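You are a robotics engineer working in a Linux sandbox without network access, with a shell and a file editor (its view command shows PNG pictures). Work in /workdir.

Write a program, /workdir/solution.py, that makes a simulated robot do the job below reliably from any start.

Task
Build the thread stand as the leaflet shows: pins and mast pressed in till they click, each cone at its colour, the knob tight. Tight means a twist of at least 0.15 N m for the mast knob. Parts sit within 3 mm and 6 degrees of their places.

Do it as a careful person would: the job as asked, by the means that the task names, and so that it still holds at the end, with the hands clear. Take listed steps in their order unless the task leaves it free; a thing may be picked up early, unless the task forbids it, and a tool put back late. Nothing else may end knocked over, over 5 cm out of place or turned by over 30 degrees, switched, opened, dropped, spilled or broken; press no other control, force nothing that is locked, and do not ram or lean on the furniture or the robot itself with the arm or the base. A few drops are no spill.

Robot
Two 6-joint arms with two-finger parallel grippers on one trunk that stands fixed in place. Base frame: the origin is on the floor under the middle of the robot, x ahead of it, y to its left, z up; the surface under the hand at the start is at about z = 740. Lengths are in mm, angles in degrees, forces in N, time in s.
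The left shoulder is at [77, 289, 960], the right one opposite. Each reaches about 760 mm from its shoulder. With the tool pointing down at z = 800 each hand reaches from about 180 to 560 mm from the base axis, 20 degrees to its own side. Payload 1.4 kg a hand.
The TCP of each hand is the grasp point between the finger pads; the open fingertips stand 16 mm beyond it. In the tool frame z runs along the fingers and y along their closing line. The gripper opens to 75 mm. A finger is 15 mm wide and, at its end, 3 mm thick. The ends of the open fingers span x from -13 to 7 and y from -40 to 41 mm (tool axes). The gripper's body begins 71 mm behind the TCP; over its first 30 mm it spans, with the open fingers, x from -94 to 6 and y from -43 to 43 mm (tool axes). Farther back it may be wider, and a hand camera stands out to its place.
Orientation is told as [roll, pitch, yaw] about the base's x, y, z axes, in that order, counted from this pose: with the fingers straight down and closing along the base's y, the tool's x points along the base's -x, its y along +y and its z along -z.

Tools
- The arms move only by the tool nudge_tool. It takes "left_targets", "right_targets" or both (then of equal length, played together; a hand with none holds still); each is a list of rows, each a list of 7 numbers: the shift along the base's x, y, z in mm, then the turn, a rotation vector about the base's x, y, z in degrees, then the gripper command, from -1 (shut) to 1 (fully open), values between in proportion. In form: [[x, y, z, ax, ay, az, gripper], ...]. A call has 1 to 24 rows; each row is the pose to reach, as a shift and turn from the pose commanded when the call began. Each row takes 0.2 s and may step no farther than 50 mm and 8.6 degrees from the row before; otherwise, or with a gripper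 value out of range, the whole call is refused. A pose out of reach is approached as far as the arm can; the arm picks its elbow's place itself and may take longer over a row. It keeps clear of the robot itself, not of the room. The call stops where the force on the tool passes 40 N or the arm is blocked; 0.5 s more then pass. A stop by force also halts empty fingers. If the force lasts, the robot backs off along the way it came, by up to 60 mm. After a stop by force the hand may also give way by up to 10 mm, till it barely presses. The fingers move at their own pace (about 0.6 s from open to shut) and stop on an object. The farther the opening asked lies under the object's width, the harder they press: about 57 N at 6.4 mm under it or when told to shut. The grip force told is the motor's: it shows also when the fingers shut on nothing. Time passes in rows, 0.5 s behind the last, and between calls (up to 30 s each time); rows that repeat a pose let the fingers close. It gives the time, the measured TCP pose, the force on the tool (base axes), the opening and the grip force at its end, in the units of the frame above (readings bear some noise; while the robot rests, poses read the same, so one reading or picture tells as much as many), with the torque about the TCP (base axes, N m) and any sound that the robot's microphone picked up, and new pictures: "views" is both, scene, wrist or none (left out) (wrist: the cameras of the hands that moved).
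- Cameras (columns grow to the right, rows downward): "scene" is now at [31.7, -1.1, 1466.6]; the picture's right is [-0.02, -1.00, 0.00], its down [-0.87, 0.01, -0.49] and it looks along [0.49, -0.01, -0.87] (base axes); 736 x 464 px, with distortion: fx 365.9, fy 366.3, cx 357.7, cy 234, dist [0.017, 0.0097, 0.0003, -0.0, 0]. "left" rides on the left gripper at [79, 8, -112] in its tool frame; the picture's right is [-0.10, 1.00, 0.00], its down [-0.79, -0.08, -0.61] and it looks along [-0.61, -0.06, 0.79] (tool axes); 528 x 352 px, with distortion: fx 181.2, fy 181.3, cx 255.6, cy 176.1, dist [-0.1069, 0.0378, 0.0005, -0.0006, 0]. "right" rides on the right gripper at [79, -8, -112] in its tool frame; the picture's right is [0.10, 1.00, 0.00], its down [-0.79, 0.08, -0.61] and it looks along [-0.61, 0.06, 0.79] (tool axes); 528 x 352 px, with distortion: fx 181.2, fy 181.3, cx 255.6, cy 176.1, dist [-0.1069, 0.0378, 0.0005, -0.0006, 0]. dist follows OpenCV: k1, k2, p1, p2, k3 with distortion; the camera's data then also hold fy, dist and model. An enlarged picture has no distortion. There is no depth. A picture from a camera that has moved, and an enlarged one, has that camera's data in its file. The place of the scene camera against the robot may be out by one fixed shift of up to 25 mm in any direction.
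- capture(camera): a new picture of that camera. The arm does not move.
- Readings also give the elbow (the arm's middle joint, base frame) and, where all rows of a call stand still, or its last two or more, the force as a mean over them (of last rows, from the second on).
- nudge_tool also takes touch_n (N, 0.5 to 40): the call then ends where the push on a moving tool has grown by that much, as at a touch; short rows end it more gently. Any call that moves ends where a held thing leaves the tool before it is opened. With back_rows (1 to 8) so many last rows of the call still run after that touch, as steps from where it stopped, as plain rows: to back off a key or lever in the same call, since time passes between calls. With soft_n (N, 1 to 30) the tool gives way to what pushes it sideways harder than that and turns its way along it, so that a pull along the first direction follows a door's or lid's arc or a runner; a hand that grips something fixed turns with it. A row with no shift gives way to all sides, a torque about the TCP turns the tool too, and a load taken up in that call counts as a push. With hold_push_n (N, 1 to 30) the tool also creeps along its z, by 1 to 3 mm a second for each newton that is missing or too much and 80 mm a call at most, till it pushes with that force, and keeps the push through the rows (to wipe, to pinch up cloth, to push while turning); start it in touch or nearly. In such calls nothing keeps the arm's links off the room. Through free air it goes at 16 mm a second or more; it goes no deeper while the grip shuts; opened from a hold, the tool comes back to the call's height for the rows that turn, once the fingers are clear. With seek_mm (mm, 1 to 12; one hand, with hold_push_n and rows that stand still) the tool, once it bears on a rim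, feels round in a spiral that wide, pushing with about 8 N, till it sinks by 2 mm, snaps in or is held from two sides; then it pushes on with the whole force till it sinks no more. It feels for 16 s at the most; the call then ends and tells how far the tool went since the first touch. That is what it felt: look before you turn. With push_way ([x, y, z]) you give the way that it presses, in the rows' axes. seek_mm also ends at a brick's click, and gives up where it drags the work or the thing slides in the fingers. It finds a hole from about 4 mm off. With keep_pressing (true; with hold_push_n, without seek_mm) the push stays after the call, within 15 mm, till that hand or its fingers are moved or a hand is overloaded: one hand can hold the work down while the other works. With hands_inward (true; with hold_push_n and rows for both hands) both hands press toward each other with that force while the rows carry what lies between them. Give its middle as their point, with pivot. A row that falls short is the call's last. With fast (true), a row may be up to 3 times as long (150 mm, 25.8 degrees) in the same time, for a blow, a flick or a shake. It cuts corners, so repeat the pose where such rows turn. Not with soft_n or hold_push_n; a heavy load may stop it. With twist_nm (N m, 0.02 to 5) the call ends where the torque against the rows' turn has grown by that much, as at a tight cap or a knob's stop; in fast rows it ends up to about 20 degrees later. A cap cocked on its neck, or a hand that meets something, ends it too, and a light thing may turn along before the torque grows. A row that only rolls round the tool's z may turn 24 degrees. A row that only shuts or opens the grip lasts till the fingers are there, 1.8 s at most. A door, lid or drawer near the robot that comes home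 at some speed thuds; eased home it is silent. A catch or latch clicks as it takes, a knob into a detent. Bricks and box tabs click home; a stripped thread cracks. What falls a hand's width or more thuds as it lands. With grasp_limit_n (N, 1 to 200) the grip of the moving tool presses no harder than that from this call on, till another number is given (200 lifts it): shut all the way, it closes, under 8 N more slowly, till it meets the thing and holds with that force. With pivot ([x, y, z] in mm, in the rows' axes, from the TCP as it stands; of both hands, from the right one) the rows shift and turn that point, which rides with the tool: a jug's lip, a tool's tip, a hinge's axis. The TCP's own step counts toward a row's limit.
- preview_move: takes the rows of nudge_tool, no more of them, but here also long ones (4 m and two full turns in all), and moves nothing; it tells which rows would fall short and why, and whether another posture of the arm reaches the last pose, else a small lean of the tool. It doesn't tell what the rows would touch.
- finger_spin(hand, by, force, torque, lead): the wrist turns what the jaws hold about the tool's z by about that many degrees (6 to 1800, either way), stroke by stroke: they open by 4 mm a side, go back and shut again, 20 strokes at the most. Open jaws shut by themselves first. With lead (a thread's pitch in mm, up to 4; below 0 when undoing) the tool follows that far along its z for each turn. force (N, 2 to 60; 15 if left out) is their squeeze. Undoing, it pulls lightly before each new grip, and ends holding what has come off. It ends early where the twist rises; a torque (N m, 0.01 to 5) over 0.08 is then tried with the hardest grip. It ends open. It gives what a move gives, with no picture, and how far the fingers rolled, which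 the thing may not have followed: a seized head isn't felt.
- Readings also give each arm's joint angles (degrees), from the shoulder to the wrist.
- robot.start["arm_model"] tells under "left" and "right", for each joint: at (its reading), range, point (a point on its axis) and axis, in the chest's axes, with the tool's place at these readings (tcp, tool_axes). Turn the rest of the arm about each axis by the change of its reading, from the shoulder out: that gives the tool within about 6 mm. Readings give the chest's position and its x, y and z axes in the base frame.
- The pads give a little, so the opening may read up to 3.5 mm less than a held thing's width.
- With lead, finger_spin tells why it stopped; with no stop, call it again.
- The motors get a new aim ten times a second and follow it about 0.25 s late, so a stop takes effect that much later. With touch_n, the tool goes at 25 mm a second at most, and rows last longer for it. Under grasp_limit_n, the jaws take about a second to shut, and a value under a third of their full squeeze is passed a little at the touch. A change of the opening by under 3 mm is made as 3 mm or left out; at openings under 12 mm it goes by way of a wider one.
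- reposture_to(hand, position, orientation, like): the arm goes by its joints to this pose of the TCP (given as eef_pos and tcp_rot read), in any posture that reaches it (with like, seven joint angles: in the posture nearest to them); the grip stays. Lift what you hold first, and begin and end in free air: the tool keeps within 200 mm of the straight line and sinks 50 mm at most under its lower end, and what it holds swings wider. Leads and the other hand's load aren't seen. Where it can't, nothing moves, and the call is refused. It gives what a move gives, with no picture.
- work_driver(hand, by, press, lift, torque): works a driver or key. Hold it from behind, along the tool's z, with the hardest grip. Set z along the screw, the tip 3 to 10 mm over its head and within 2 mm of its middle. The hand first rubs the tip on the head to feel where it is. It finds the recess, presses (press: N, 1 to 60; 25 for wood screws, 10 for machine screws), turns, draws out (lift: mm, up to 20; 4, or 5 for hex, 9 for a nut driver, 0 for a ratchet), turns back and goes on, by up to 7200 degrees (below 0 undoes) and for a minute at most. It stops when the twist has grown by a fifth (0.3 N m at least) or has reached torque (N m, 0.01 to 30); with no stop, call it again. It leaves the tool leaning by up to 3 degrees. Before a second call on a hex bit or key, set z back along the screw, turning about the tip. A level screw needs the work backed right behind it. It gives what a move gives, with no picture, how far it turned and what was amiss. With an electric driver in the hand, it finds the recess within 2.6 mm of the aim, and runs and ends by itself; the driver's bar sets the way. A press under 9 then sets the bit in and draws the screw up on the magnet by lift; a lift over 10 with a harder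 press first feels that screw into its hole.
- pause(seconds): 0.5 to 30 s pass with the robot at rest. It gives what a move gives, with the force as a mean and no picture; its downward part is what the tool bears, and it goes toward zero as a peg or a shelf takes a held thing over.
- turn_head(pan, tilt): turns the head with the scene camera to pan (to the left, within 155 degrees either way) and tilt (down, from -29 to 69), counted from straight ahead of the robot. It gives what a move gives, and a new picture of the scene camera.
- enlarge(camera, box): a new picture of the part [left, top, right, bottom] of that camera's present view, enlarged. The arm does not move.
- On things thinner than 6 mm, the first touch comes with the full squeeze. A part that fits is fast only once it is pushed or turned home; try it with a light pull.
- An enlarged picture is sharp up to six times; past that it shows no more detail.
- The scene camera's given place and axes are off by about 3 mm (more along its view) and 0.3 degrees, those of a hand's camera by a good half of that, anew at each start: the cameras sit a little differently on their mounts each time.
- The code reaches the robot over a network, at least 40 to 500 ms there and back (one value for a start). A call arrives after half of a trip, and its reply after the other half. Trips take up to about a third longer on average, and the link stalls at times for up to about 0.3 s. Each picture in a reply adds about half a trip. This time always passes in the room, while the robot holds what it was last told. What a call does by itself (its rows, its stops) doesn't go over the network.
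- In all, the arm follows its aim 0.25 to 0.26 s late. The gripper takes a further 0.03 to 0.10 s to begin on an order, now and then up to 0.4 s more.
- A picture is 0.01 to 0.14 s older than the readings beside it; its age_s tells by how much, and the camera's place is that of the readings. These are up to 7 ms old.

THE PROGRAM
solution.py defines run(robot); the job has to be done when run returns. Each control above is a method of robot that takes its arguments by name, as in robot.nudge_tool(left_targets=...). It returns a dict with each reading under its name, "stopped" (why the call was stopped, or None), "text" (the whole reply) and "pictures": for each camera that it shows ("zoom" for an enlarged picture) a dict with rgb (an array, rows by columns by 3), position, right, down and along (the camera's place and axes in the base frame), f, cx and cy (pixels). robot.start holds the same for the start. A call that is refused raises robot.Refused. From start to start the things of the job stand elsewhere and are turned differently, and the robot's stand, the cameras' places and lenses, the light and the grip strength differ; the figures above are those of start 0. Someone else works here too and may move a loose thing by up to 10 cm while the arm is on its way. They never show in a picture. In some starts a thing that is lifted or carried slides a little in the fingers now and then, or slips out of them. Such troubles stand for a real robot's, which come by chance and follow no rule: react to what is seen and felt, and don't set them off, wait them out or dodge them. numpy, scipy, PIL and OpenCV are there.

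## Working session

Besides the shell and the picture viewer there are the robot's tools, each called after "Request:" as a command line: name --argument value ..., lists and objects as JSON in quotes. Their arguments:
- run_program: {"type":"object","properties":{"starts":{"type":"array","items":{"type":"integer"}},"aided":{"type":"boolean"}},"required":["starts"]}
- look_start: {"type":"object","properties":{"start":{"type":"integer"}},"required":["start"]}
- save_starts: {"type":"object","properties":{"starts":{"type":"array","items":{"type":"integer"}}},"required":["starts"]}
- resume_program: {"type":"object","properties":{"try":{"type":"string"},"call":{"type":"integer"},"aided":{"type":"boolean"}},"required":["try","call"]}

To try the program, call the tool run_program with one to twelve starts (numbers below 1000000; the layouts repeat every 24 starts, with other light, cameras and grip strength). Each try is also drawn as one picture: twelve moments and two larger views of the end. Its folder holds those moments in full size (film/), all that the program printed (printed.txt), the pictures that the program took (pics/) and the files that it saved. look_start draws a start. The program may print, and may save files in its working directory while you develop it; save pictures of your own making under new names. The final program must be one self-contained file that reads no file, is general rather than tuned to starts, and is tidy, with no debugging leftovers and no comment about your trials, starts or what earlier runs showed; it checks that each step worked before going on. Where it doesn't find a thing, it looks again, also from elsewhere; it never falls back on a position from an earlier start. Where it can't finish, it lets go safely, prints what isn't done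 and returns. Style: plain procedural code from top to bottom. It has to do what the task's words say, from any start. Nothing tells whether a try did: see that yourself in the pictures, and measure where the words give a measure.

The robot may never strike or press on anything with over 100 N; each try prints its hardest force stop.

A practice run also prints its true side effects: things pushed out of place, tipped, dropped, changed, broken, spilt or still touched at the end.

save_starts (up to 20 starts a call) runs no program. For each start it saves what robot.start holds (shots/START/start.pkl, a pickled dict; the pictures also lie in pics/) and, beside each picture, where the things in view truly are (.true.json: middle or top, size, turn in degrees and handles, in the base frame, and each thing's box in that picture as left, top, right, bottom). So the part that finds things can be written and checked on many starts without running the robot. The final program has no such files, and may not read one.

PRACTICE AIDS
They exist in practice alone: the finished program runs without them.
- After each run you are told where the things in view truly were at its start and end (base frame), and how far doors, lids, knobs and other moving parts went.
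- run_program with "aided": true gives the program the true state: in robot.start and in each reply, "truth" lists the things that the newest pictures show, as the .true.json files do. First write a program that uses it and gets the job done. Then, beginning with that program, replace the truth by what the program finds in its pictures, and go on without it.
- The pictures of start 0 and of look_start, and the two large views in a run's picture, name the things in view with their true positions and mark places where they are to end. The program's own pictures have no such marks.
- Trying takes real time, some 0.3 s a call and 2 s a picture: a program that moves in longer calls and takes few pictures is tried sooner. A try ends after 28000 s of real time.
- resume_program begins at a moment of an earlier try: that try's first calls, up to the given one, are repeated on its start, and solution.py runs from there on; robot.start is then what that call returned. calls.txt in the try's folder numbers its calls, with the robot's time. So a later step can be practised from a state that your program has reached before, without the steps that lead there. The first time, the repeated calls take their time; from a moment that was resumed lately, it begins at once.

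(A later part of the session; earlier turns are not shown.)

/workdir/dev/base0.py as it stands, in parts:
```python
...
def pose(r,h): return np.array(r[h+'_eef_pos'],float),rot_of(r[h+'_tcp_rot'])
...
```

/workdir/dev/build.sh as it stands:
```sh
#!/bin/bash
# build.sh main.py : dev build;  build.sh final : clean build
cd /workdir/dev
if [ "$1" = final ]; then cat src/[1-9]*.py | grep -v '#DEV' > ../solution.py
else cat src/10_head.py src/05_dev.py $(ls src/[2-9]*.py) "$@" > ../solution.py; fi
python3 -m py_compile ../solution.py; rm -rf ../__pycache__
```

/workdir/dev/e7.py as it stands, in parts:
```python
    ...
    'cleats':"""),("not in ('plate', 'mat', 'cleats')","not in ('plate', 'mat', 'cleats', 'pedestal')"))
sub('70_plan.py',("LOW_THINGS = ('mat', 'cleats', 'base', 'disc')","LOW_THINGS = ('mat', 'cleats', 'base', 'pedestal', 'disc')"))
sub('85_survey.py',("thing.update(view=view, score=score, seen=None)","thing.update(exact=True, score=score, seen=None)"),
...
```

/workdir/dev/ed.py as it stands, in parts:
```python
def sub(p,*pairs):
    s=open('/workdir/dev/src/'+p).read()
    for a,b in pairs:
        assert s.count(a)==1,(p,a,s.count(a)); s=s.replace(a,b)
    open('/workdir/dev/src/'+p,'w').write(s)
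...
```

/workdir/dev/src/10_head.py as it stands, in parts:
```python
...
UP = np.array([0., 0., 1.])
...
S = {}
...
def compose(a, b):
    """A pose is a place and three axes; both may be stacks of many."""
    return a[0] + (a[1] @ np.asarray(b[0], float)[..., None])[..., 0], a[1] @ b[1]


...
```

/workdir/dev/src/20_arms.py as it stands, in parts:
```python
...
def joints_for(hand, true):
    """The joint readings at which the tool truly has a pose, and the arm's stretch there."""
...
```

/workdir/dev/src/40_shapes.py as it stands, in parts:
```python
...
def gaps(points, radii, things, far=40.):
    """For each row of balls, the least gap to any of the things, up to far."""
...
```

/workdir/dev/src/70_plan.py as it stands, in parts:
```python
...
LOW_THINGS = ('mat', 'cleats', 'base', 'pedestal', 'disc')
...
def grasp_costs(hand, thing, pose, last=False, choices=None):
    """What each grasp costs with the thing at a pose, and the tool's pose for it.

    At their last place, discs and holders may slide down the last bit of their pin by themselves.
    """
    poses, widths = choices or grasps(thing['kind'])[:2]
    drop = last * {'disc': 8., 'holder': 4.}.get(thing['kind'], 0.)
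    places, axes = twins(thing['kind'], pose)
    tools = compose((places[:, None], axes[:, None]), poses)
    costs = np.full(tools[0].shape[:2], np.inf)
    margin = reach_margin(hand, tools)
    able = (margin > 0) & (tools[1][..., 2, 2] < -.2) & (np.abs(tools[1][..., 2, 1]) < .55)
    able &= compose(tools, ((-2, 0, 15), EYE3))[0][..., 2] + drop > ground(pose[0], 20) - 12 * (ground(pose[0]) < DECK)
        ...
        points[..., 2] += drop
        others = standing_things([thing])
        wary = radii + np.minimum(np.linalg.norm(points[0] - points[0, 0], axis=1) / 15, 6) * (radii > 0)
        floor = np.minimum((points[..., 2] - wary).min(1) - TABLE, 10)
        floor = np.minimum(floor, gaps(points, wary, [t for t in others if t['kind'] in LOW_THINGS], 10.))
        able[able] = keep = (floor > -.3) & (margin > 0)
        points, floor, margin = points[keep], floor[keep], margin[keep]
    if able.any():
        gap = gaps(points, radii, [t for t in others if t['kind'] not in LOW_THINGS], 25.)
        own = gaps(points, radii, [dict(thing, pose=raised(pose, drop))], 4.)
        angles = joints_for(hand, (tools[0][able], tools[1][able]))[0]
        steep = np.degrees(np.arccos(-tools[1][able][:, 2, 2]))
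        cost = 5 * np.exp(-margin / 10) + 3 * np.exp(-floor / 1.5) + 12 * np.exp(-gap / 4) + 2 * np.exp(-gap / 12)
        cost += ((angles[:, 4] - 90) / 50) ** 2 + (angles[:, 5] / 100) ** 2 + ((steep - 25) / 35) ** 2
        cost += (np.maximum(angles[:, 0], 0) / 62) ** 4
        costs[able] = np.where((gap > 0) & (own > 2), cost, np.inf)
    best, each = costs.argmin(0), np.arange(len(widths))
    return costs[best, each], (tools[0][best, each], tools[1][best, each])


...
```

```bash
cd /workdir/dev; cat src/85_survey.py src/88_knob.py src/90_job.py
```

```text
# ---------------------------------------------------------------- keeping track of the parts

SURE = .68


def find(view, thing, first=False):
    """Searches a view for a thing; steel parts are likelier to stand than to lie."""
    kind = thing['kind']
    lift = PEDESTAL if kind in ('disc', 'bar') and not thing['handled'] else 0.
    score = search(view, thing, (STANDING,), lift) if kind in STEEL else 0.
    if score < SURE and not (first and kind in STEEL):
        standing = thing['pose']
        lying = search(view, thing, RESTS[kind][kind in STEEL:], lift)
        thing['pose'], score = (thing['pose'], lying) if lying >= score else (standing, score)
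    note('found', thing, view, score)  #DEV
    return score


def inspect(thing):
    """Checks a thing's pose in a close-up of the head camera, and makes it exact.

    A part that was felt to go home counts as there unless it shows elsewhere.
    """
    view = close_up('scene', hull_of(thing), 40)
    steady = thing['kind'] in STEEL and is_upright(thing)
    before = thing['pose']  #DEV
    score, share = score_fit(view, thing, np.ones(6) if steady else resting_spread(thing, 2.), 3.5)
    note('say', 'inspect', tint_of(thing), score, share, difference(thing['pose'], before), thing['home'])  #DEV
    note('view', 'inspect', view, [thing])  #DEV
    if thing['home']:
        score = max(score, share + .15, .6)
    if score < SURE:
        pose, again = thing['pose'], find(view, thing)
        if again < score + .1:
            thing['pose'] = pose
        else:
            score, thing['home'] = again, thing['home'] and length(thing['pose'][0] - pose[0]) < 6
    thing.update(exact=True, score=score, seen=None)
    if score < .5:
        thing['pose'] = None


def survey(kind):
    """Brings the poses of all loose things up to date, and those of one kind of part exactly."""
    for hand in HANDS:
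        park(hand)
    view = close_up('scene', [on_base(x, y, -20)[0] for x in (-300, 230) for y in (-480, 480)], 0)
    balance(view)
    loose = [thing for thing in S['fixed'] + S['parts'] if thing['kind'] in RESTS and not thing['done']]
    for thing in loose:
        if thing['kind'] == kind and thing['pose'] is not None and not thing['exact']:
            inspect(thing)
        if thing['pose'] is not None and thing['seen'] and (evidence(view, thing) or 0) < .7 * thing['seen'] - .05:
            note('say', 'lost', tint_of(thing), thing['seen'], evidence(view, thing))  #DEV
            thing['pose'] = None
    for thing in loose:
        if thing['pose'] is None:
            score = find(enlarged('scene') if thing['kind'] == 'leaflet' else view, thing, thing['kind'] != kind)
            thing.update(score=score, exact=False)
            if thing['kind'] == kind and thing['pose'] is not None:
                inspect(thing)
    for thing in loose:
        thing['seen'] = thing['pose'] and evidence(view, thing)
    note('view', 'survey', view, loose)  #DEV


def lookout(hand, spot):
    """A pose from which a hand's camera sees a spot well clear of the fingers."""
    eye, axes = S[hand]['mount']
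    ray = unit(axes @ [0, -.5, 1])
    poses = []
    for tilt, height in itertools.product(range(-15, 41, 5), (990, 1030, 1070)):
        turned = leaning(heading(spot - shoulder(hand)), tilt)
        sight = turned @ ray
        poses.append((spot + sight * (height - spot[2]) / sight[2] - turned @ eye, turned))
    return within_reach(hand, max(poses, key=lambda pose: min(reach_margin(hand, pose), 25) + 30 * -(pose[1] @ ray)[2]))


def hunt(thing):
    """Looks for a thing with the hand cameras, first where something like it was seen or where it left the hand."""
    spots = [on_base(x, y, MAT - DECK)[0] for y in (-130, -390, 130, 390) for x in (110, -50, -200)]
    if thing['last_seen'] is not None:
        spots.sort(key=lambda spot: length(spot - thing['last_seen']))
    if thing['pose'] is not None:
        spots.insert(0, middle_of(thing))
    for spot in spots:
        hand = min(HANDS, key=lambda side: length(spot - shoulder(side)))
        park(other(hand))
        travel(hand, lookout(hand, spot))
        locate(hand)
        if find(close_up(hand, spot, 110), thing) > .52:
            view = close_up(hand, hull_of(thing), 40)
            found = find(view, thing) > .6
            note('view', 'hunt', view, [thing])  #DEV
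            if found:
                thing.update(score=1., exact=True, seen=None)
                return
    thing['pose'] = None


# ---------------------------------------------------------------- the guide bar and the knob

KNOB_SEAT, KNOB_THREAD, KNOB_WIDTH = 156.3, 5.5, 25.
TIGHT = .3  # N m, twice what is asked


def part(kind):
    return next(thing for thing in S['parts'] if thing['kind'] == kind)


def bar_seat():
    return on_base(0, 0, KNOB_SEAT - height_of('bar'))


def bar_turn():
    """How far the head camera sees the guide bar turned from its place, as the play on the mast allows."""
    bar, (place, axes) = part('bar'), bar_seat()
    view = close_up('scene', hull_of(bar), 30)
    starts = [(place, about_z(yaw) @ axes) for yaw in range(-12, 13, 2)]
    share = refit(bar, [view], (), starts, np.zeros((1, 3)), (1, 1, .2, .3, .3, 1.5))
    yaw = wrapped(heading(bar['pose'][1][:, 0]) - heading(axes[:, 0]), 180)
    note('say', 'bar turn', yaw, share, bar['pose'][0] - place)  #DEV
    note('view', 'bar', view, [bar])  #DEV
    if share < FAIR:
        raise Trouble('the guide bar is not in its place')
    return yaw


def straighten_bar(limit):
    """If the guide bar is turned by more than a limit, pushes its nearer end in line; returns whether it was."""
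    yaw = bar_turn()
    if abs(yaw) < limit:
        return False
    spot, ahead = on_base(-9, 110 * np.sign(yaw), KNOB_SEAT - 5)[0], S['base'][1][:, 0]
    ways = []
    for hand, swerve, tilt in itertools.product(HANDS, range(-40, 41, 10), (30, 40, 50)):
        axes = leaning(heading(ahead) + swerve, tilt)
        poses = [(spot - axes @ [-9, 0, 16] - back * ahead + up * UP, axes) for back, up in ((30, 35), (30, 0), (0, 0))]
        ways.append((min(reach_margin(hand, stacked(poses)).min(), 25) - abs(swerve) / 4 - tilt / 5, hand, poses))
    _, hand, (above, behind, pushed) = max(ways, key=lambda way: way[0])
    S[hand]['grip'] = grip_for(2)
    travel(hand, above)
    locate(hand)
    settle(hand, behind, 1.5)
    locate(hand)
    move(hand, pushed, shift=3., rest=2)
    note('state', hand, 'pushed the bar', pushed)  #DEV
    move(hand, behind, above, shift=10.)
    park(hand)
    bar_turn()
    return True


def longest_stroke():
    """The hand that can best turn the seated knob, and the tool's poses along a clockwise stroke.

    A tilted hand has the lowest corner of its pads under the knob's rim, so that they bear on all of it.
    """
    turns = np.array([about_z(yaw) for yaw in range(360, -360, -6)])
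    seats = (np.tile(on_base(0, 0, KNOB_SEAT)[0], (len(turns), 1)), turns)
    best = (-np.inf, None, None)
    for hand, tilt in itertools.product(HANDS, range(0, 46, 5)):
        axes = leaning(0, tilt)
        poses = compose(seats, ([-7 * np.cos(np.radians(2 * tilt)), 0, 4.5] - axes @ [5, 0, 16], axes))
        free = np.minimum(reach_margin(hand, poses), reach_margin(hand, raised(poses, 30))) > 10
        if free.any():
            points, radii = arm_points(hand, (poses[0][free], poses[1][free]), np.full(free.sum(), 40.))
            free[free] = gaps(points, radii, S['fixed'], 20.) > 15
        first, last = max(np.flatnonzero(np.diff(np.r_[0, free, 0])).reshape(-1, 2), key=np.ptp, default=(0, 0))
        spare = max(0, last - first - 26) // 2
        first, last = first + spare, last - spare
        if 6 * (last - first) - tilt > best[0] and last - first > 4:
            best = (6 * (last - first) - tilt, hand, [(poses[0][k], poses[1][k]) for k in range(first, last)])
    if best[1] is None:
        raise Trouble('no hand can turn the knob')
    return best[1:]


def nearest_of(hand, stroke):
    return int(np.argmin([length(difference(tool(hand), pose)[3:]) for pose in stroke]))


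def grip_knob(hand, stroke, force):
    """Goes back along a stroke to its start and shuts the fingers; returns whether the knob is between them."""
    for _ in range(2):
        if opening(hand) < KNOB_WIDTH - 5:
            lift(hand, 22)
        set_opening(hand, KNOB_WIDTH + 2 * SPARE)
        move(hand, *stroke[nearest_of(hand, stroke)::-1], shift=12.)
        locate(hand)
        settle(hand, stroke[0], 1.2)
        set_opening(hand, 0, grasp_limit_n=force)
        note('state', hand, 'shut', stroke[0])  #DEV
        if abs(opening(hand) - KNOB_WIDTH) < 4:
            return True
    return False


def twist(hand):
    return S['reading'][hand + '_ft_torque'][2]


def tighten(hand, stroke, friction):
    """Grips the knob anew and turns it on in small steps; returns whether it came tight within that stroke."""
    for pose in rows_to(stroke[0], stroke[-1], angle=3.1) if grip_knob(hand, stroke, 45) else ():
        drive(hand, [joints_for(hand, pose)[0]])
        note('state', hand, f'tighten {friction}', pose)  #DEV
        if twist(hand) - friction > TIGHT or abs(opening(hand) - KNOB_WIDTH) > 4:
            return abs(opening(hand) - KNOB_WIDTH) <= 4
    return False


def screw(height):
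    """Screws the knob down from a height, stroke by stroke; returns whether it came tight in two grips running.

    The poses of a stroke lie 6 degrees apart, and the thread's pitch is 1 mm.
    """
    hand, seated = longest_stroke()
    S[hand]['grip'] = grip_for(KNOB_WIDTH + 2 * SPARE)
    for end in (seated[-1], seated[0]):
        travel(hand, raised(end, height + 28))
        locate(hand)
    frictions, tight = [], False
    for _ in range(int(60 * (height + 2) / (len(seated) - 1)) + 4):
        stroke = [raised(pose, max(height, 0) - k / 40) for k, pose in enumerate(seated)]
        if not grip_knob(hand, stroke, 30):
            break
        stopped = move(hand, *stroke[1:], twist_nm=.2)
        height -= nearest_of(hand, stroke) / 60
        note('state', hand, f'stroke {height:.1f}', stroke[nearest_of(hand, stroke)])  #DEV
        friction = max(np.median(frictions or [.1]), 0)
        if stopped or height < -1.2 or (height < 1 and twist(hand) - friction > .15):
            tight = tighten(hand, stroke[:6], friction) and tighten(hand, stroke[:5], friction)
        elif height > 1:
            frictions.append(twist(hand))
        if tight:
            break
    set_opening(hand, KNOB_WIDTH + 2 * SPARE, grasp_limit_n=200)
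    lift(hand, 30, 10.)
    park(hand)
    return tight


def knob_height():
    """How far above its seat the head camera sees the knob; None if it is not on the mast."""
    knob, view = part('knob'), close_up('scene', on_base(0, 0, KNOB_SEAT + 12)[0], 50)
    best = (.5, None)
    for height in (0, 2, 4, 6):
        knob['pose'] = on_base(0, 0, KNOB_SEAT + height)
        score, _ = score_fit(view, knob, (.3, 1, 2, .3, .3, .1), 2.5)
        if score > best[0]:
            best = (score, knob['pose'][0][2] - DECK - KNOB_SEAT)
    note('say', 'knob height', *best)  #DEV
    knob['pose'] = None if best[1] is None else on_base(0, 0, KNOB_SEAT + best[1])
    return best[1]


# ---------------------------------------------------------------- the job

def is_known(thing):
    return thing['pose'] is not None and (thing['score'] > SURE or thing['home'])


def is_at(thing, goal):
    """Whether a thing is at a goal: pins and mast count only once they have clicked."""
    if not is_known(thing) or not is_upright(thing) or (thing['kind'] in STEEL and not thing['home']):
        return False
    miss = thing['pose'][0] - goal[0]
    return length(miss[:2]) < (3.5 if thing['kind'] in ('bar', 'knob') else 8) and abs(miss[2]) < 7


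def choose(parts, goals):
    """The cheapest next move; strays on the base go first, and goals that are listed first are preferred."""
    strays = [thing for thing in parts if ground(middle_of(thing)) == DECK]
    best, limit = None, np.inf
    for group in (strays, parts):
        for rank, (colour, goal) in enumerate(goals):
            for thing in sorted(group, key=lambda thing: not is_upright(thing)):
                if thing.get('colour') == colour and (colour or rank == 0 or best is None):
                    step = plan(thing, goal, limit - 1.5 * rank)
                    if step is not None:
                        best, limit = step, step['cost'] + 1.5 * rank
        if best is not None:
            break
    return best


def assemble(kind, goals):
    """Brings parts of a kind to their goals, each of which is a colour (or None) and a pose."""
    for _ in range(5 * len(goals) + 8):
        survey(kind)
        parts = [thing for thing in S['parts'] if thing['kind'] == kind]
        for thing, (colour, goal) in itertools.product(parts, goals):
            if not thing['done'] and thing.get('colour') == colour and is_at(thing, goal):
                note('say', 'DONE', tint_of(thing), thing['pose'][0] - goal[0])  #DEV
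                thing.update(done=True, pose=goal)
                goals = [entry for entry in goals if entry[1] is not goal]
        if not goals:
            return
        parts = [thing for thing in parts if not thing['done']]
        dropped = [thing for thing in parts if not is_known(thing) and thing['handled'] and not thing['hunts']]
        step = None if dropped else choose([thing for thing in parts if is_known(thing)], goals)
        if step is None:
            thing = min(dropped or parts, key=lambda thing: (is_known(thing), thing['hunts']))
            thing['hunts'] += 1
            if thing['hunts'] > 2:
                raise Trouble(f'a {kind} is out of reach' if is_known(thing) else f'a {kind} is not to be found')
            note('say', 'HUNT', tint_of(thing))  #DEV
            hunt(thing)
            continue
        note('plan', step)  #DEV
        try:
            take(step)
            put(step)
        except (Trouble, S['robot'].Refused) as trouble:
            note('say', 'TROUBLE', trouble)  #DEV
            recover(step)
        step['thing'].update(exact=False, seen=None, hunts=0)
    raise Trouble(f'a {kind} is not in its place')


def begin(robot):
    S.clear()
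    S.update(robot=robot, reading=robot.start, fixed=[], parts=[], grey={}, heard='')
    S['robot'] = Spy(robot)  #DEV
    start_arms()
    S['fixed'].append(dict(kind='plate', pose=((shoulder('left') + shoulder('right')) / 2 - [58, 0, 217], EYE3)))
    for hand in HANDS:
        place, axes = tool(hand)
        move(hand, (np.r_[place[0] - 20, place[1], 1005], axes))
        park(hand)
    find_base()
    S['fixed'] += [dict(kind=kind) for kind in FIXTURES]
    S['parts'] = [dict(kind='cone', colour=colour) for colour in COLOURS]
    S['parts'] += [dict(kind=kind) for kind in ['knob', 'bar'] + ['disc'] * 4 + ['mast'] + ['pin'] * 4 + ['holder'] * 4]
    for thing in S['fixed'][-3:] + S['parts']:
        thing.update(pose=None, exact=False, seen=None, score=0., last_seen=None,
                     handled=False, home=False, done=False, failures=0, hunts=0)
    survey(None)
    S['fixed'] += [dict(kind='pedestal', pose=raised(thing['pose'], -PEDESTAL))
                   for thing in S['parts'] if thing['kind'] == 'disc' and thing['pose'] is not None]
    for hand in HANDS:
        calibrate(hand)


def fasten_knob():
    """Sets the knob on the mast and screws it tight over a guide bar that is in line."""
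    height = None
    for _ in range(5):
        if height is None:
            part('knob')['done'] = False
            assemble('knob', [(None, on_base(0, 0, KNOB_SEAT + KNOB_THREAD))])
            height = KNOB_THREAD
            straighten_bar(2.5)
        tight = screw(height)
        height = knob_height()
        if not straighten_bar(4.5) and tight and height is not None and height < 2:
            return
    raise Trouble('the knob does not come tight over a straight guide bar')


def check_cones():
    """Looks once more at the cones, which cover the other parts."""
    for thing in S['parts']:
        if thing['kind'] == 'cone':
            goal = thing['pose']
            inspect(thing)
            if not is_at(thing, goal):
                raise Trouble(f'the {thing["colour"]} cone is no longer in its place')


def run(robot):
    left = ['pins', 'felt discs', 'holders', 'cones', 'mast', 'guide bar', 'knob', 'last check']
    try:
        begin(robot)
        holes = [on_base(0, y) for y in PIN_HOLES]
        felt = height_of('disc')
        for kind, goals in (('pin', [(None, raised(hole, -SOCKET)) for hole in holes]),
                            ('disc', [(None, hole) for hole in holes[::-1]]),
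                            ('holder', [(None, raised(hole, felt)) for hole in holes]),
                            ('cone', [(colour, raised(hole, felt)) for colour, hole in zip(S['labels'], holes)][::-1]),
                            ('mast', [(None, on_base(0, 0, -SOCKET))]),
                            ('bar', [(None, bar_seat())])):
            assemble(kind, goals)
            left.pop(0)
        fasten_knob()
        left.pop(0)
        check_cones()
        print('The thread stand is built.')
    except (Trouble, robot.Refused) as trouble:
        for hand in HANDS:
            if S[hand]['holds'] is not None:
                let_go(hand)
        print(f'Stopped: {trouble}. Not done: {", ".join(left)}.')
        note('say', 'STOPPED', trouble, left)  #DEV
```

```bash
cd /workdir/dev; cat > e8.py <<'EOF'
from ed import *
sub('70_plan.py',
("""        gap = gaps(points, radii, [t for t in others if t['kind'] not in LOW_THINGS], 25.)
""", """        tall, chosen = [t for t in others if t['kind'] not in LOW_THINGS], (tools[0][able], tools[1][able])
        gap = gaps(points, radii, tall, 25.)
"""),
("""        angles = joints_for(hand, (tools[0][able], tools[1][able]))[0]
        steep = np.degrees(np.arccos(-tools[1][able][:, 2, 2]))
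""", """        angles, steep = joints_for(hand, chosen)[0], np.degrees(np.arccos(-chosen[1][:, 2, 2]))
"""),
("""        costs[able] = np.where((gap > 0)""", """        if last and thing['kind'] == 'mast':
            sights = np.linspace(pose[0] + 25 * UP, compose(chosen, S[hand]['mount'])[0] + 25 * UP, 30, axis=1)
            cost += 6 * np.exp(-np.maximum(gaps(sights, np.zeros(30), tall, 25.), 0) / 6)
        costs[able] = np.where((gap > 0)"""),
("""    At their last place, discs and holders may slide down the last bit of their pin by themselves.
""", """    At their last place, discs and holders may slide down the last bit of their pin by themselves,
    and the hand's camera should see the mast's foot between the cones.
"""))
EOF
cat ed.py; python3 e8.py; sed -n 1,80p mock.py
```

```text
def sub(p,*pairs):
    s=open('/workdir/dev/src/'+p).read()
    for a,b in pairs:
        assert s.count(a)==1,(p,a,s.count(a)); s=s.replace(a,b)
    open('/workdir/dev/src/'+p,'w').write(s)
def cut(p,name,new):
    import re
    s=open('/workdir/dev/src/'+p).read(); m=re.search(r'^def '+name+r'\(.*?(?=\n\n\n|\Z)',s,re.S|re.M); assert m,name
    open('/workdir/dev/src/'+p,'w').write((s[:m.start()]+new.strip('\n')+s[m.end():]).rstrip('\n')+'\n')
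"""perfect-kinematics mock: exercises planning and motion code without pictures"""
import p1, off
from p1 import *
G=off.__dict__; YAW=[]; TW=[]
class Mock:
    Refused=Exception
    def __init__(s): s.cmd={h:reading(h) for h in HANDS}; s.r=dict(S['reading']); s.rows=0; s.calls=0; s.low=99
    def nudge_tool(s,views=None,**kw):
        h='left' if 'left_targets' in kw else 'right'; rows=np.array(kw[h+'_targets']); assert 1<=len(rows)<=24
        prev=s.cmd[h]
        for row in rows:
            p=displaced(s.cmd[h],row[:6]); d=difference(p,prev); assert length(d[:3])<=50 and length(d[3:])<=8.6,d; prev=p
            m=reach_margin(h,p)
            if m<-5 and m<s.low: s.low=m; print('    out of reach',h,p[0],m,joints_for(h,p))
        s.cmd[h]=p; R=p[1]@DOWN; s.rows+=len(rows); s.calls+=1
        s.r[h+'_eef_pos']=p[0]; s.r[h+'_tcp_rot']=np.degrees([np.arctan2(R[2,1],R[2,2]),-np.arcsin(R[2,0]),np.arctan2(R[1,0],R[0,0])])
        w=37.5*(rows[-1][6]+1); s.r[h+'_gripper_width']=w if w>0 else S['w']-1
        s.r.update(stopped=None,text='heard: snap' if S[h]['holds'] and S[h]['holds']['kind'] in STEEL and held_pose(h,p)[0][2]<759 else ''); return dict(s.r)
def nt(what,*a):
    if what=='travel' and (a[3]<0 or V): print('    travel',*a)
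    if what=='say' and a[0] in('TROUBLE','replan'): print('   ',*a)
    if what=='plan': S['w']=a[0]['width']; print('  ',tint_of(a[0]['thing']),desc(a[0]),end='\n' if V else '')
def sv(kind):
    for h in HANDS: park(h)
def hunt_(t): raise Trouble('hunt '+t['kind'])
G.update(find_mount=lambda *a:None,note=nt,locate=lambda h,l=False:dict(located=True),measure_held=lambda h,l=False:True,sight=lambda *a:None,bar_turn=lambda:YAW.pop() if YAW else 0,knob_height=lambda:0,twist=lambda h:(TW.append(1),.5*(len(TW)>40))[1],balance=lambda v:S['grey'].update(left=1,right=1),close_up=lambda *a:None,fit_thing=lambda t,*a:(t['pose'],1),evidence=lambda *a:1,survey=sv,hunt=hunt_,JOINT_PLAY=np.zeros(6))
V='v' in sys.argv
if __name__=='__main__':
  for n in [int(a) for a in sys.argv[1:] if a!='v']:
    world(n); S.update(grey={},heard=''); S['robot']=m=Mock(); print('==',n); t0=time.time()
    for t in S['parts']: t.update(score=1,view=None)
    for h in HANDS: park(h); calibrate(h)
    try:
        assemble('pin',[(None,on_base(0,y,-12)) for y in PIN_HOLES])
        assemble('disc',[(None,on_base(0,y,0)) for y in PIN_HOLES[::-1]])
        assemble('holder',[(None,on_base(0,y,4.8)) for y in PIN_HOLES])
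        assemble('cone',[(c,on_base(0,y,4.8)) for c,y in zip(S['labels'],PIN_HOLES)][::-1])
        assemble('mast',[(None,on_base(0,0,-12))]); assemble('bar',[(None,on_base(0,0,148.3))]); YAW[:]=[0,0,0,-5,0,5]; TW.clear(); S['w']=25; fasten_knob()
    except Trouble as e: print('TROUBLE',e)
    print('\n  rows',m.rows,'calls',m.calls,'cpu',round(time.time()-t0))
```

```bash
cd /workdir/dev; ./build.sh x0.py; (python3 mock.py 13 > /tmp/m1.txt 2>&1 &) ; python3 mock.py 0 2>&1 | tail -30 | cut -c1-900; sleep 5; cat /tmp/m1.txt | cut -c1-1500; cat lg.sh
```

```text
== 0
   pin R8(t38m155>t38m31)   pin R7(t30m122>t30m46)   pin R7(t30m120>t30m106)   pin R7(t23m82>t23m105)   disc R10(t35m42>t35m170)   disc L8(t25m70>t25m47)   disc L8(t20m90>t20m81)   disc L8(t10m52>t10m68)   holder L10(t30m47>t30m153)   holder R9(t30m117>t30m53)   holder R9(t23m122>t23m44)   holder R9(t15m76>t15m79)   red L7(t30m137>t30m57)   green L7(t38m56>t38m141)   yellow L7(t30m133>t30m136)   blue L9(t45m75>t45m66)   mast R8(t30m39>t30m39)   bar L11(t35m103>t35m37)   knob R9(t38m37>t38m42)
  rows 3880 calls 474 cpu 20
== 13
   pin L8(t45m44>t45m73)   pin R7(t30m170>t30m48)   pin R7(t30m168>t30m118)   pin R7(t23m129>t23m126)   disc L8(t20m52>t20m50)   disc L8(t15m62>t15m73)   disc L8(t5m34>t5m84)   disc L8(t5m49>t5m76)   holder L8(t30m54>t30m127)   holder R8(t30m65>t30m55)   holder R8(t15m69>t15m60)   holder R9(t8m122>t8m68)   blue L7(t30m157>t30m82)   red L7(t30m90>t30m126)   green L7(t23m83>t23m147)   yellow L7(t30m113>t30m148)   mast R9(t30m16>t30m38)   bar L10(t20m75>t20m65)   knob L9(t23m83>t23m60)
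  rows 3843 calls 497 cpu 25
#!/bin/bash
# lg.sh RUN : short story of a run
grep -E "PLAN|TROUBLE|DONE|STOPPED|lost|FAILED|SAYS.*(passed|left the|slip|thud|crack|blocked|heard: [^s])|knob height" /workdir/runs/$1/log.txt | sed -E 's/ margin [0-9-]+ J \[[^]]*\]//g; s/==== PLAN/P/; s/ grip \[[^]]*\]//; s/ cpu.*//; s/say //; s/  +/ /g; s/SAYS nudge_tool //' | cut -c1-${2:-170}
```

Request:
run_program --starts '[31,32,43,44,28,61]'

```text
start 31: the program ran to its end; ended at 1863 s after 1064 calls; force stops 0; side effects: none; picture: runs/021_start31/film.png
truly, at the start (base frame, mm): felt disc middle [480.0, 285.0, 761.0], turned -90.0 degrees; cone holder middle [566.0, -452.0, 751.0], turned 159.0 degrees; yellow overlock cone middle [576.0, 307.0, 793.0], turned 28.0 degrees; felt disc middle [480.0, 200.0, 761.0], turned -90.0 degrees; cone holder middle [359.0, -183.0, 766.0], turned 118.0 degrees; green overlock cone middle [674.0, 306.0, 793.0], turned 58.0 degrees; felt disc middle [395.0, 285.0, 761.0], turned -90.0 degrees; cone holder middle [465.0, -5.0, 766.0], turned -71.0 degrees; red overlock cone middle [556.0, 219.0, 793.0], turned -91.0 degrees; felt disc middle [395.0, 200.0, 761.0], turned -90.0 degrees; cone holder middle [327.0, -251.0, 755.0], turned 26.0 degrees; blue overlock cone middle [666.0, 203.0, 793.0], turned 10.0 degrees; thread guide bar middle [420.0, -30.0, 763.0], turned -90.0 degrees; spool pin middle [645.0, -253.0, 792.0], turned -90.0 degrees; spool pin middle [645.0, -298.0, 792.0], turned -90.0 degrees; spool pin middle [645.0, -343.0, 792.0], turned -90.0 degrees
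truly, at the end (base frame, mm): felt disc middle [590.0, -93.0, 771.0], turned -135.0 degrees; yellow overlock cone middle [591.0, 82.0, 816.0], turned -18.0 degrees; felt disc middle [591.0, -162.0, 771.0], turned -121.0 degrees; cone holder middle [591.0, 12.0, 789.0], turned -176.0 degrees; green overlock cone middle [590.0, 12.0, 816.0], turned 58.0 degrees; felt disc middle [591.0, 12.0, 771.0], turned -42.0 degrees; cone holder middle [591.0, 82.0, 789.0], turned -98.0 degrees; red overlock cone middle [591.0, -93.0, 816.0], turned -122.0 degrees; felt disc middle [591.0, 82.0, 771.0], turned -101.0 degrees; cone holder middle [590.0, -92.0, 789.0], turned 85.0 degrees; blue overlock cone middle [591.0, -163.0, 816.0], turned 10.0 degrees; thread guide bar middle [590.0, -40.0, 921.0], turned -86.0 degrees; spool pin middle [590.0, 12.0, 798.0], turned -64.0 degrees; guide mast middle [590.0, -40.0, 846.0], turned -91.0 degrees; mast knob middle [590.0, -40.0, 935.0], turned -61.0 degrees
The thread stand is built.

start 32: the program ran to its end; ended at 611 s after 379 calls; force stops 0; side effects: none; picture: runs/021_start32/film.png
truly, at the start (base frame, mm): felt disc middle [430.0, 235.0, 761.0], turned -90.0 degrees; cone holder middle [441.0, -107.0, 766.0], turned -94.0 degrees; yellow overlock cone middle [515.0, 235.0, 793.0], turned -90.0 degrees; felt disc middle [430.0, 150.0, 761.0], turned -90.0 degrees; cone holder middle [305.0, -122.0, 766.0], turned -55.0 degrees; green overlock cone middle [600.0, 235.0, 793.0], turned -90.0 degrees; felt disc middle [345.0, 235.0, 761.0], turned -90.0 degrees; cone holder middle [269.0, -377.0, 751.0], turned -88.0 degrees; red overlock cone middle [515.0, 150.0, 793.0], turned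 -90.0 degrees; felt disc middle [345.0, 150.0, 761.0], turned -90.0 degrees; cone holder middle [364.0, -283.0, 766.0], turned -30.0 degrees; blue overlock cone middle [615.0, 157.0, 793.0], turned 20.0 degrees; thread guide bar middle [370.0, -80.0, 763.0], turned -90.0 degrees; spool pin middle [595.0, -303.0, 792.0], turned -90.0 degrees; spool pin middle [595.0, -348.0, 792.0], turned -90.0 degrees; spool pin middle [595.0, -393.0, 792.0], turned -90.0 degrees
truly, at the end (base frame, mm): felt disc middle [540.0, -37.0, 771.0], turned -70.0 degrees; cone holder middle [441.0, -107.0, 766.0], turned -94.0 degrees; yellow overlock cone middle [515.0, 235.0, 793.0], turned -90.0 degrees; felt disc middle [435.0, -271.0, 753.0], turned -136.0 degrees; cone holder middle [305.0, -122.0, 766.0], turned -55.0 degrees; green overlock cone middle [600.0, 235.0, 793.0], turned -90.0 degrees; felt disc middle [541.0, -142.0, 771.0], turned 180.0 degrees; cone holder middle [269.0, -377.0, 751.0], turned -88.0 degrees; red overlock cone middle [515.0, 150.0, 793.0], turned -90.0 degrees; felt disc middle [541.0, -212.0, 771.0], turned -97.0 degrees; cone holder middle [364.0, -283.0, 766.0], turned -30.0 degrees; blue overlock cone middle [615.0, 157.0, 793.0], turned 20.0 degrees; thread guide bar middle [370.0, -80.0, 763.0], turned -90.0 degrees; spool pin middle [540.0, 32.0, 798.0], turned -45.0 degrees; spool pin middle [540.0, -37.0, 798.0], turned -43.0 degrees; spool pin middle [540.0, -143.0, 798.0], turned -58.0 degrees
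Stopped: a disc is out of reach. Not done: felt discs, holders, cones, mast, guide bar, knob, last check.

start 43: the program ran to its end; ended at 1662 s after 1097 calls; force stops 0; side effects: none; picture: runs/021_start43/film.png
truly, at the start (base frame, mm): felt disc middle [430.0, 235.0, 761.0], turned -90.0 degrees; cone holder middle [311.0, -130.0, 766.0], turned -48.0 degrees; yellow overlock cone middle [515.0, 235.0, 793.0], turned -90.0 degrees; felt disc middle [430.0, 150.0, 761.0], turned -90.0 degrees; cone holder middle [459.0, -279.0, 766.0], turned 125.0 degrees; green overlock cone middle [731.0, 247.0, 758.0], turned 95.0 degrees; felt disc middle [345.0, 235.0, 761.0], turned -90.0 degrees; cone holder middle [452.0, -458.0, 766.0], turned 118.0 degrees; red overlock cone middle [524.0, 129.0, 793.0], turned 43.0 degrees; felt disc middle [345.0, 150.0, 761.0], turned -90.0 degrees; cone holder middle [617.0, -479.0, 755.0], turned 169.0 degrees; blue overlock cone middle [601.0, 167.0, 793.0], turned -177.0 degrees; thread guide bar middle [370.0, -80.0, 763.0], turned -90.0 degrees; spool pin middle [595.0, -303.0, 792.0], turned -90.0 degrees; spool pin middle [595.0, -348.0, 792.0], turned -90.0 degrees; spool pin middle [595.0, -393.0, 792.0], turned -90.0 degrees
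truly, at the end (base frame, mm): felt disc middle [540.0, 33.0, 771.0], turned -119.0 degrees; cone holder middle [539.0, -141.0, 789.0], turned -31.0 degrees; yellow overlock cone middle [540.0, 33.0, 816.0], turned -104.0 degrees; felt disc middle [539.0, -141.0, 771.0], turned -167.0 degrees; cone holder middle [540.0, 33.0, 789.0], turned 139.0 degrees; green overlock cone middle [540.0, -36.0, 816.0], turned 97.0 degrees; felt disc middle [539.0, -37.0, 771.0], turned -136.0 degrees; red overlock cone middle [538.0, -141.0, 816.0], turned 12.0 degrees; felt disc middle [539.0, -212.0, 771.0], turned -105.0 degrees; blue overlock cone middle [540.0, -213.0, 816.0], turned 167.0 degrees; thread guide bar middle [539.0, -90.0, 921.0], turned 95.0 degrees; spool pin middle [540.0, 32.0, 798.0], turned -61.0 degrees; guide mast middle [539.0, -90.0, 846.0], turned -91.0 degrees; mast knob middle [539.0, -90.0, 935.0], turned 87.0 degrees
Stopped: the knob does not come tight over a straight guide bar. Not done: knob, last check.

start 44: the program ran to its end; ended at 1216 s after 825 calls; force stops 0; side effects: none; picture: runs/021_start44/film.png
truly, at the start (base frame, mm): felt disc middle [380.0, 235.0, 761.0], turned -90.0 degrees; cone holder middle [286.0, -453.0, 766.0], turned -98.0 degrees; yellow overlock cone middle [467.0, 244.0, 793.0], turned 145.0 degrees; felt disc middle [380.0, 150.0, 761.0], turned -90.0 degrees; cone holder middle [556.0, -508.0, 751.0], turned -29.0 degrees; green overlock cone middle [563.0, 247.0, 793.0], turned -111.0 degrees; felt disc middle [295.0, 235.0, 761.0], turned -90.0 degrees; cone holder middle [372.0, -502.0, 751.0], turned -178.0 degrees; red overlock cone middle [473.0, 124.0, 793.0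], turned -61.0 degrees; felt disc middle [295.0, 150.0, 761.0], turned -90.0 degrees; cone holder middle [371.0, -148.0, 766.0], turned 64.0 degrees; blue overlock cone middle [639.0, 211.0, 782.0], turned -174.0 degrees; thread guide bar middle [320.0, -80.0, 763.0], turned -90.0 degrees; spool pin middle [545.0, -303.0, 792.0], turned -90.0 degrees; spool pin middle [545.0, -348.0, 792.0], turned -90.0 degrees; spool pin middle [545.0, -393.0, 792.0], turned -90.0 degrees
truly, at the end (base frame, mm): felt disc middle [489.0, -37.0, 771.0], turned -134.0 degrees; yellow overlock cone middle [490.0, 31.0, 816.0], turned 100.0 degrees; felt disc middle [489.0, -212.0, 771.0], turned -105.0 degrees; green overlock cone middle [491.0, -38.0, 816.0], turned -157.0 degrees; felt disc middle [489.0, 32.0, 771.0], turned -75.0 degrees; red overlock cone middle [490.0, -141.0, 816.0], turned -92.0 degrees; felt disc middle [489.0, -141.0, 771.0], turned -100.0 degrees; cone holder middle [489.0, 32.0, 789.0], turned 105.0 degrees; blue overlock cone middle [491.0, -212.0, 816.0], turned 141.0 degrees; thread guide bar middle [490.0, -90.0, 921.0], turned 92.0 degrees; spool pin middle [490.0, -38.0, 798.0], turned -61.0 degrees; guide mast middle [490.0, -90.0, 846.0], turned -90.0 degrees; mast knob middle [490.0, -90.0, 935.0], turned -155.0 degrees; yellow t-shirt middle [517.0, -696.0, 766.0], its own corners (two of the hem, then the upper outer ends) [[535.0, -704.0, 741.0], [501.0, -646.0, 741.0], [479.0, -609.0, 745.0], [583.0, -769.0, 741.0]], the middle of its top edge [516.0, -581.0, 741.0], 24% lying open
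The thread stand is built.

start 28: the program ran to its end; ended at 1251 s after 838 calls; force stops 0; side effects: none; picture: runs/021_start28/film.png
truly, at the start (base frame, mm): felt disc middle [430.0, 285.0, 761.0], turned -90.0 degrees; cone holder middle [283.0, -449.0, 751.0], turned 164.0 degrees; yellow overlock cone middle [530.0, 321.0, 793.0], turned -180.0 degrees; felt disc middle [430.0, 200.0, 761.0], turned -90.0 degrees; cone holder middle [309.0, -122.0, 766.0], turned -63.0 degrees; green overlock cone middle [595.0, 311.0, 793.0], turned -102.0 degrees; felt disc middle [345.0, 285.0, 761.0], turned -90.0 degrees; cone holder middle [348.0, -240.0, 766.0], turned -120.0 degrees; red overlock cone middle [521.0, 168.0, 793.0], turned 81.0 degrees; felt disc middle [345.0, 200.0, 761.0], turned -90.0 degrees; cone holder middle [409.0, -385.0, 766.0], turned -139.0 degrees; blue overlock cone middle [721.0, 234.0, 758.0], turned 100.0 degrees; thread guide bar middle [370.0, -30.0, 763.0], turned -90.0 degrees; spool pin middle [595.0, -253.0, 792.0], turned -90.0 degrees; spool pin middle [595.0, -298.0, 792.0], turned -90.0 degrees; spool pin middle [595.0, -343.0, 792.0], turned -90.0 degrees
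truly, at the end (base frame, mm): felt disc middle [540.0, 12.0, 771.0], turned -90.0 degrees; cone holder middle [539.0, -162.0, 789.0], turned -142.0 degrees; yellow overlock cone middle [542.0, 83.0, 816.0], turned 135.0 degrees; felt disc middle [540.0, -91.0, 771.0], turned -104.0 degrees; cone holder middle [540.0, 83.0, 789.0], turned -5.0 degrees; green overlock cone middle [540.0, 13.0, 816.0], turned -132.0 degrees; felt disc middle [540.0, 83.0, 771.0], turned -135.0 degrees; cone holder middle [540.0, 12.0, 789.0], turned -149.0 degrees; red overlock cone middle [541.0, -91.0, 816.0], turned 51.0 degrees; felt disc middle [539.0, -161.0, 771.0], turned -136.0 degrees; cone holder middle [540.0, -91.0, 789.0], turned -23.0 degrees; blue overlock cone middle [540.0, -162.0, 816.0], turned 37.0 degrees; thread guide bar middle [539.0, -39.0, 921.0], turned -88.0 degrees; spool pin middle [540.0, 13.0, 798.0], turned -60.0 degrees; guide mast middle [539.0, -39.0, 846.0], turned -91.0 degrees; mast knob middle [539.0, -39.0, 935.0], turned -171.0 degrees
The thread stand is built.

start 61: the program ran to its end; ended at 1004 s after 689 calls; force stops 0; side effects: none; picture: runs/021_start61/film.png
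truly, at the start (base frame, mm): felt disc middle [330.0, 385.0, 761.0], turned -90.0 degrees; cone holder middle [375.0, -168.0, 766.0], turned -86.0 degrees; yellow overlock cone middle [425.0, 403.0, 793.0], turned 90.0 degrees; felt disc middle [330.0, 300.0, 761.0], turned -90.0 degrees; cone holder middle [298.0, -116.0, 766.0], turned -33.0 degrees; green overlock cone middle [541.0, 420.0, 793.0], turned -57.0 degrees; felt disc middle [245.0, 385.0, 761.0], turned -90.0 degrees; cone holder middle [334.0, -267.0, 766.0], turned 99.0 degrees; red overlock cone middle [415.0, 300.0, 793.0], turned -90.0 degrees; felt disc middle [245.0, 300.0, 761.0], turned -90.0 degrees; cone holder middle [387.0, -229.0, 766.0], turned 3.0 degrees; blue overlock cone middle [512.0, 278.0, 793.0], turned -163.0 degrees; thread guide bar middle [270.0, 70.0, 763.0], turned -90.0 degrees; spool pin middle [495.0, -153.0, 792.0], turned -90.0 degrees; spool pin middle [495.0, -198.0, 792.0], turned -90.0 degrees; spool pin middle [495.0, -243.0, 792.0], turned -90.0 degrees
truly, at the end (base frame, mm): felt disc middle [441.0, -62.0, 771.0], turned -151.0 degrees; cone holder middle [441.0, 8.0, 789.0], turned -42.0 degrees; yellow overlock cone middle [443.0, 181.0, 816.0], turned 29.0 degrees; felt disc middle [441.0, 8.0, 771.0], turned -135.0 degrees; cone holder middle [441.0, 182.0, 789.0], turned 27.0 degrees; green overlock cone middle [443.0, 113.0, 816.0], turned -88.0 degrees; felt disc middle [441.0, 112.0, 771.0], turned 180.0 degrees; cone holder middle [440.0, -61.0, 789.0], turned 114.0 degrees; red overlock cone middle [443.0, 8.0, 816.0], turned -135.0 degrees; felt disc middle [441.0, 182.0, 771.0], turned -46.0 degrees; blue overlock cone middle [441.0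, -61.0, 816.0], turned 138.0 degrees; thread guide bar middle [270.0, 70.0, 763.0], turned -90.0 degrees; spool pin middle [441.0, 182.0, 798.0], turned -58.0 degrees; spool pin middle [440.0, -62.0, 798.0], turned -76.0 degrees; guide mast middle [250.0, -251.0, 840.0], turned -90.0 degrees; mast knob middle [317.0, -169.0, 761.0], turned 62.0 degrees
Stopped: a mast is not in its place. Not done: mast, guide bar, knob, last check.
```

```bash
cd /workdir/dev; cp -r src src_021; for s in 31 32 43; do echo "=== $s"; ./lg.sh 021_start$s 150; done
```

```text
=== 31
[41 67s] P pin right 8.23 from [ 53. -258. -18.] up to [ 1. 122. -12.] last tilt 52 > tilt 52
[71 120s] DONE pin [-0.1 -0.1 -0.3]
[71 120s] P pin right 7.33 from [ 54. -213. -18.] up to [ 0. 52. -12.] last tilt 45 > tilt 45
[104 173s] DONE pin [-0.3 0. -0.7]
[104 173s] P pin right 7.15 from [ 53. -303. -18.] up to [ -0. -52. -12.] last tilt 37 > tilt 38
[106 179s] locate FAILED
[142 232s] DONE pin [-0. 0.1 -0.2]
[142 232s] P pin right 6.97 from [ 53. -348. -18.] up to [ -1. -122. -12.] last tilt 37 > tilt 38
[144 238s] locate FAILED
[179 289s] DONE pin [-0. -0. -0.1]
[184 289s] P disc right 9.15 from [-194. 241. -10.] up to [ -1. -122. 0.] last tilt 35 > tilt 35
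[200 322s] stopped in row 6 (right hand): the held thing left the tool; the commanded pose is now the measured one | 
[200 324s] TROUBLE the right hand was stopped on its way: stopped in row 6 (right hand): the held thing left the tool; the commanded pose is now the m
[206 337s] P disc right 9.92 from [-109. 241. -10.] up to [ -1. -122. 0.] last tilt 50 > tilt 50
[237 393s] DONE disc [0.7 0.2 0. ]
[237 393s] P disc left 9.8 from [-108. 326. -10.] up to [ -0. -52. 0.] last tilt 45 > tilt 45
[266 444s] DONE disc [ 0. -1.2 0. ]
[266 444s] P disc left 10.18 from [-193. 326. -10.] up to [ 0. 52. 0.] last tilt 40 > tilt 40
[295 494s] DONE disc [ 1.3 -0.4 0. ]
[295 494s] P disc left 8.51 from [-197. 238. -10.] up to [ 1. 122. 0.] last tilt 30 > tilt 30
[322 539s] DONE disc [ 0.4 -0.2 0. ]
[327 539s] P holder left 8.5 from [-125. 36. -18.] up to [ 1. 122. 5.] last tilt 30 > tilt 30
[357 593s] DONE holder [ 1.1 -0.7 -0. ]
[357 593s] P holder left 9.09 from [-232. -142. -18.] up to [ 0. 52. 5.] last tilt 38 > tilt 38
[387 648s] DONE holder [ 1. -0.5 0. ]
[387 648s] P holder right 9.54 from [-264. -210. -29.] up to [ -0. -52. 5.] last tilt 38 > tilt 38
[416 696s] DONE holder [ 0.6 -0.5 0. ]
[416 696s] P holder right 23.01 from [ -25. -397. -16.] LYING to [-190. -204. -4.] VIA tilt 15 > tilt 1
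[418 703s] locate FAILED
[444 752s] P holder right 12.18 from [-185. -200. -5.] LYING to [ -1. -122. 5.] last tilt 38 > tilt 60
[475 808s] DONE holder [ 1.1 -0.7 0. ]
[480 808s] P red left 8.35 from [-32. 259. -18.] up to [ -0. -52. 5.] last tilt 53 > tilt 52
[504 858s] DONE red [ 1.8 -1.2 -0. ]
[504 858s] P green left 7.72 from [ 86. 346. -18.] up to [ 0. 52. 5.] last tilt 45 > tilt 45
[527 904s] DONE green [-0.1 0.1 0. ]
[527 904s] P yellow left 7.26 from [-12. 347. -18.] up to [ 1. 122. 5.] last tilt 38 > tilt 38
[548 944s] DONE yellow [ 1.5 -0.5 -0. ]
[548 944s] P blue left 13.46 from [ 78. 243. -18.] up to [ -1. -122. 5.] last tilt 68 > tilt 68
[573 993s] DONE blue [ 0.7 -1.9 -0. ]
[575 993s] P mast right 8.06 from [-191. -310. -18.] up to [ 0. 0. -12.] last tilt 45 > tilt 45
[613 1056s] DONE mast [-0.3 0.1 0.1]
[615 1056s] P bar right 24.13 from [-170. 11. -10.] up to [ 0. 0. 148.] last tilt 31 > tilt 31
[647 1107s] DONE bar [ 0.3 0.2 -0. ]
[649 1107s] P knob right 10.59 from [-135. -243. -18.] up to [ 0. 0. 162.] last tilt 45 > tilt 45
[675 1150s] DONE knob [ 1.1 -0. -0. ]
[966 1694s] knob height 0.94 0.62
[1011 1775s] knob height 0.94 0.63
[1059 1860s] knob height 0.93 0.71
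=== 32
[41 66s] P pin right 7.17 from [ 57. -212. -18.] up to [ -1. 122. -12.] last tilt 37 > tilt 38
[78 126s] DONE pin [-0.1 0.2 -0.1]
[78 126s] P pin right 6.91 from [ 57. -257. -18.] up to [ -0. 52. -12.] last tilt 30 > tilt 30
[123 190s] DONE pin [0.4 0.1 0.6]
[123 190s] P pin right 6.82 from [ 57. -302. -18.] up to [ 0. -52. -12.] last tilt 30 > tilt 30
[157 241s] DONE pin [-0.1 0.3 -0.3]
[157 241s] P pin right 6.7 from [ 58. -348. -18.] up to [ 1. -122. -12.] last tilt 30 > tilt 30
[159 247s] locate FAILED
[189 290s] DONE pin [ 0.1 0. -0.1]
[194 290s] P disc right 8.58 from [-197. 239. -10.] up to [ 1. -122. 0.] last tilt 20 > tilt 20
[226 348s] DONE disc [1. 0.3 0. ]
[226 348s] P disc right 8.98 from [-112. 239. -10.] up to [ 0. -52. 0.] last tilt 30 > tilt 30
[267 406s] TROUBLE the disc lies badly in the fingers
[274 422s] P disc right 9.95 from [-197. 324. -10.] up to [ 0. -52. 0.] last tilt 35 > tilt 35
[277 434s] locate FAILED
[304 477s] DONE disc [ 0.9 -0.2 0. ]
[304 477s] P disc left 9.85 from [-112. 325. -10.] up to [-0. 52. 0.] last tilt 40 > tilt 40
[335 529s] DONE disc [0.6 1.1 0. ]
[379 611s] STOPPED a disc is out of reach ['felt discs', 'holders', 'cones', 'mast', 'guide bar', 'knob', 'last check']
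=== 43
[40 53s] P pin right 7.19 from [ 53. -212. -18.] up to [ 1. 122. -12.] last tilt 37 > tilt 38
[74 99s] DONE pin [0.2 0.2 0.3]
[74 99s] P pin right 6.93 from [ 53. -258. -18.] up to [ 0. 52. -12.] last tilt 30 > tilt 30
[110 146s] DONE pin [0.3 0.1 0.4]
[110 146s] P pin right 6.84 from [ 53. -303. -18.] up to [ -0. -52. -12.] last tilt 30 > tilt 30
[140 184s] DONE pin [ 0.4 -0. 0.7]
[140 184s] P pin right 6.79 from [ 53. -348. -18.] up to [ -1. -122. -12.] last tilt 30 > tilt 30
[170 221s] DONE pin [0.1 0. 0.1]
[175 221s] P disc right 8.68 from [-194. 241. -10.] up to [ -1. -122. 0.] last tilt 20 > tilt 20
[206 268s] DONE disc [-0.4 -0.3 0. ]
[206 268s] P disc right 9.1 from [-109. 241. -10.] up to [ -0. -52. 0.] last tilt 30 > tilt 30
[237 314s] DONE disc [0.8 0.1 0. ]
[237 314s] P disc right 9.61 from [-193. 326. -10.] up to [ 0. 52. 0.] last tilt 40 > tilt 40
[281 373s] DONE disc [1.1 0.8 0. ]
[281 373s] P disc left 8.17 from [-108. 326. -10.] up to [ 1. 122. 0.] last tilt 30 > tilt 30
[309 412s] DONE disc [0.7 0.7 0. ]
[314 412s] P holder right 8.4 from [ -82. -189. -18.] up to [ 1. 122. 5.] last tilt 38 > tilt 38
[341 452s] DONE holder [1.4 0.4 0. ]
[341 452s] P holder right 7.98 from [ -90. -368. -18.] up to [ 0. 52. 5.] last tilt 30 > tilt 30
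[372 497s] DONE holder [1.2 1. 0. ]
[372 497s] P holder right 7.73 from [-229. -39. -18.] up to [ -0. -52. 5.] last tilt 23 > tilt 23
[375 503s] TROUBLE the holder is not where it was
[380 511s] P holder right 8.87 from [-206. -59. -18.] up to [ -0. -52. 5.] last tilt 30 > tilt 30
[406 548s] DONE holder [0.9 0.8 0. ]
[406 548s] P holder right 10.33 from [ 66. -382. -18.] up to [ -1. -122. 5.] last tilt 37 > tilt 38
[408 553s] locate FAILED
[415 564s] TROUBLE the holder is not between the fingers
[420 571s] P holder right 9.68 from [ 81. -395. -29.] up to [ -1. -122. 5.] last tilt 38 > tilt 38
[422 576s] locate FAILED
[447 609s] DONE holder [1.9 0.4 0. ]
[452 609s] P red right 7.89 from [-14. 219. -18.] up to [ -0. -52. 5.] last tilt 45 > tilt 45
[475 651s] DONE red [-0.1 0.4 -0. ]
[475 651s] P yellow left 7.17 from [-23. 326. -18.] up to [ 1. 122. 5.] last tilt 38 > tilt 38
[499 689s] DONE yellow [1. 1. 0.]
[499 689s] P blue right 14.65 from [ 63. 257. -18.] up to [ -1. -122. 5.] last tilt 60 > tilt 60
[502 700s] locate FAILED
[526 736s] DONE blue [ 2.1 -1.8 -0. ]
[526 736s] P green left 24.23 from [149. 334. -5.] LYING to [-112. 55. 6.] VIA tilt 47 > tilt 47
[529 748s] locate FAILED
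[552 780s] P green right 11.28 from [-110. 55. 6.] LYING to [ 0. 52. 5.] last tilt 28 > tilt 68
[577 823s] DONE green [ 2.5 2.1 -0. ]
[579 823s] P mast right 7.26 from [-191. -310. -18.] up to [ 0. 0. -12.] last tilt 30 > tilt 30
[617 875s] DONE mast [-0.3 0.1 0.1]
[619 875s] P bar right 14.13 from [-170. 11. -10.] up to [ 0. 0. 148.] last tilt 35 > tilt 35
[650 921s] DONE bar [ 0.5 0.4 -0. ]
[652 921s] P knob right 9.6 from [-129. -114. -18.] up to [ 0. 0. 162.] last tilt 38 > tilt 38
[679 955s] DONE knob [ 1. -0.2 0. ]
[884 1334s] knob height 0.92 -0.08
[937 1413s] knob height 0.93 -0.12
[987 1488s] knob height 0.93 -0.1
[1031 1557s] knob height 0.93 -0.1
[1084 1638s] knob height 0.91 -0.08
[1097 1662s] STOPPED the knob does not come tight over a straight guide bar ['knob', 'last check']
```

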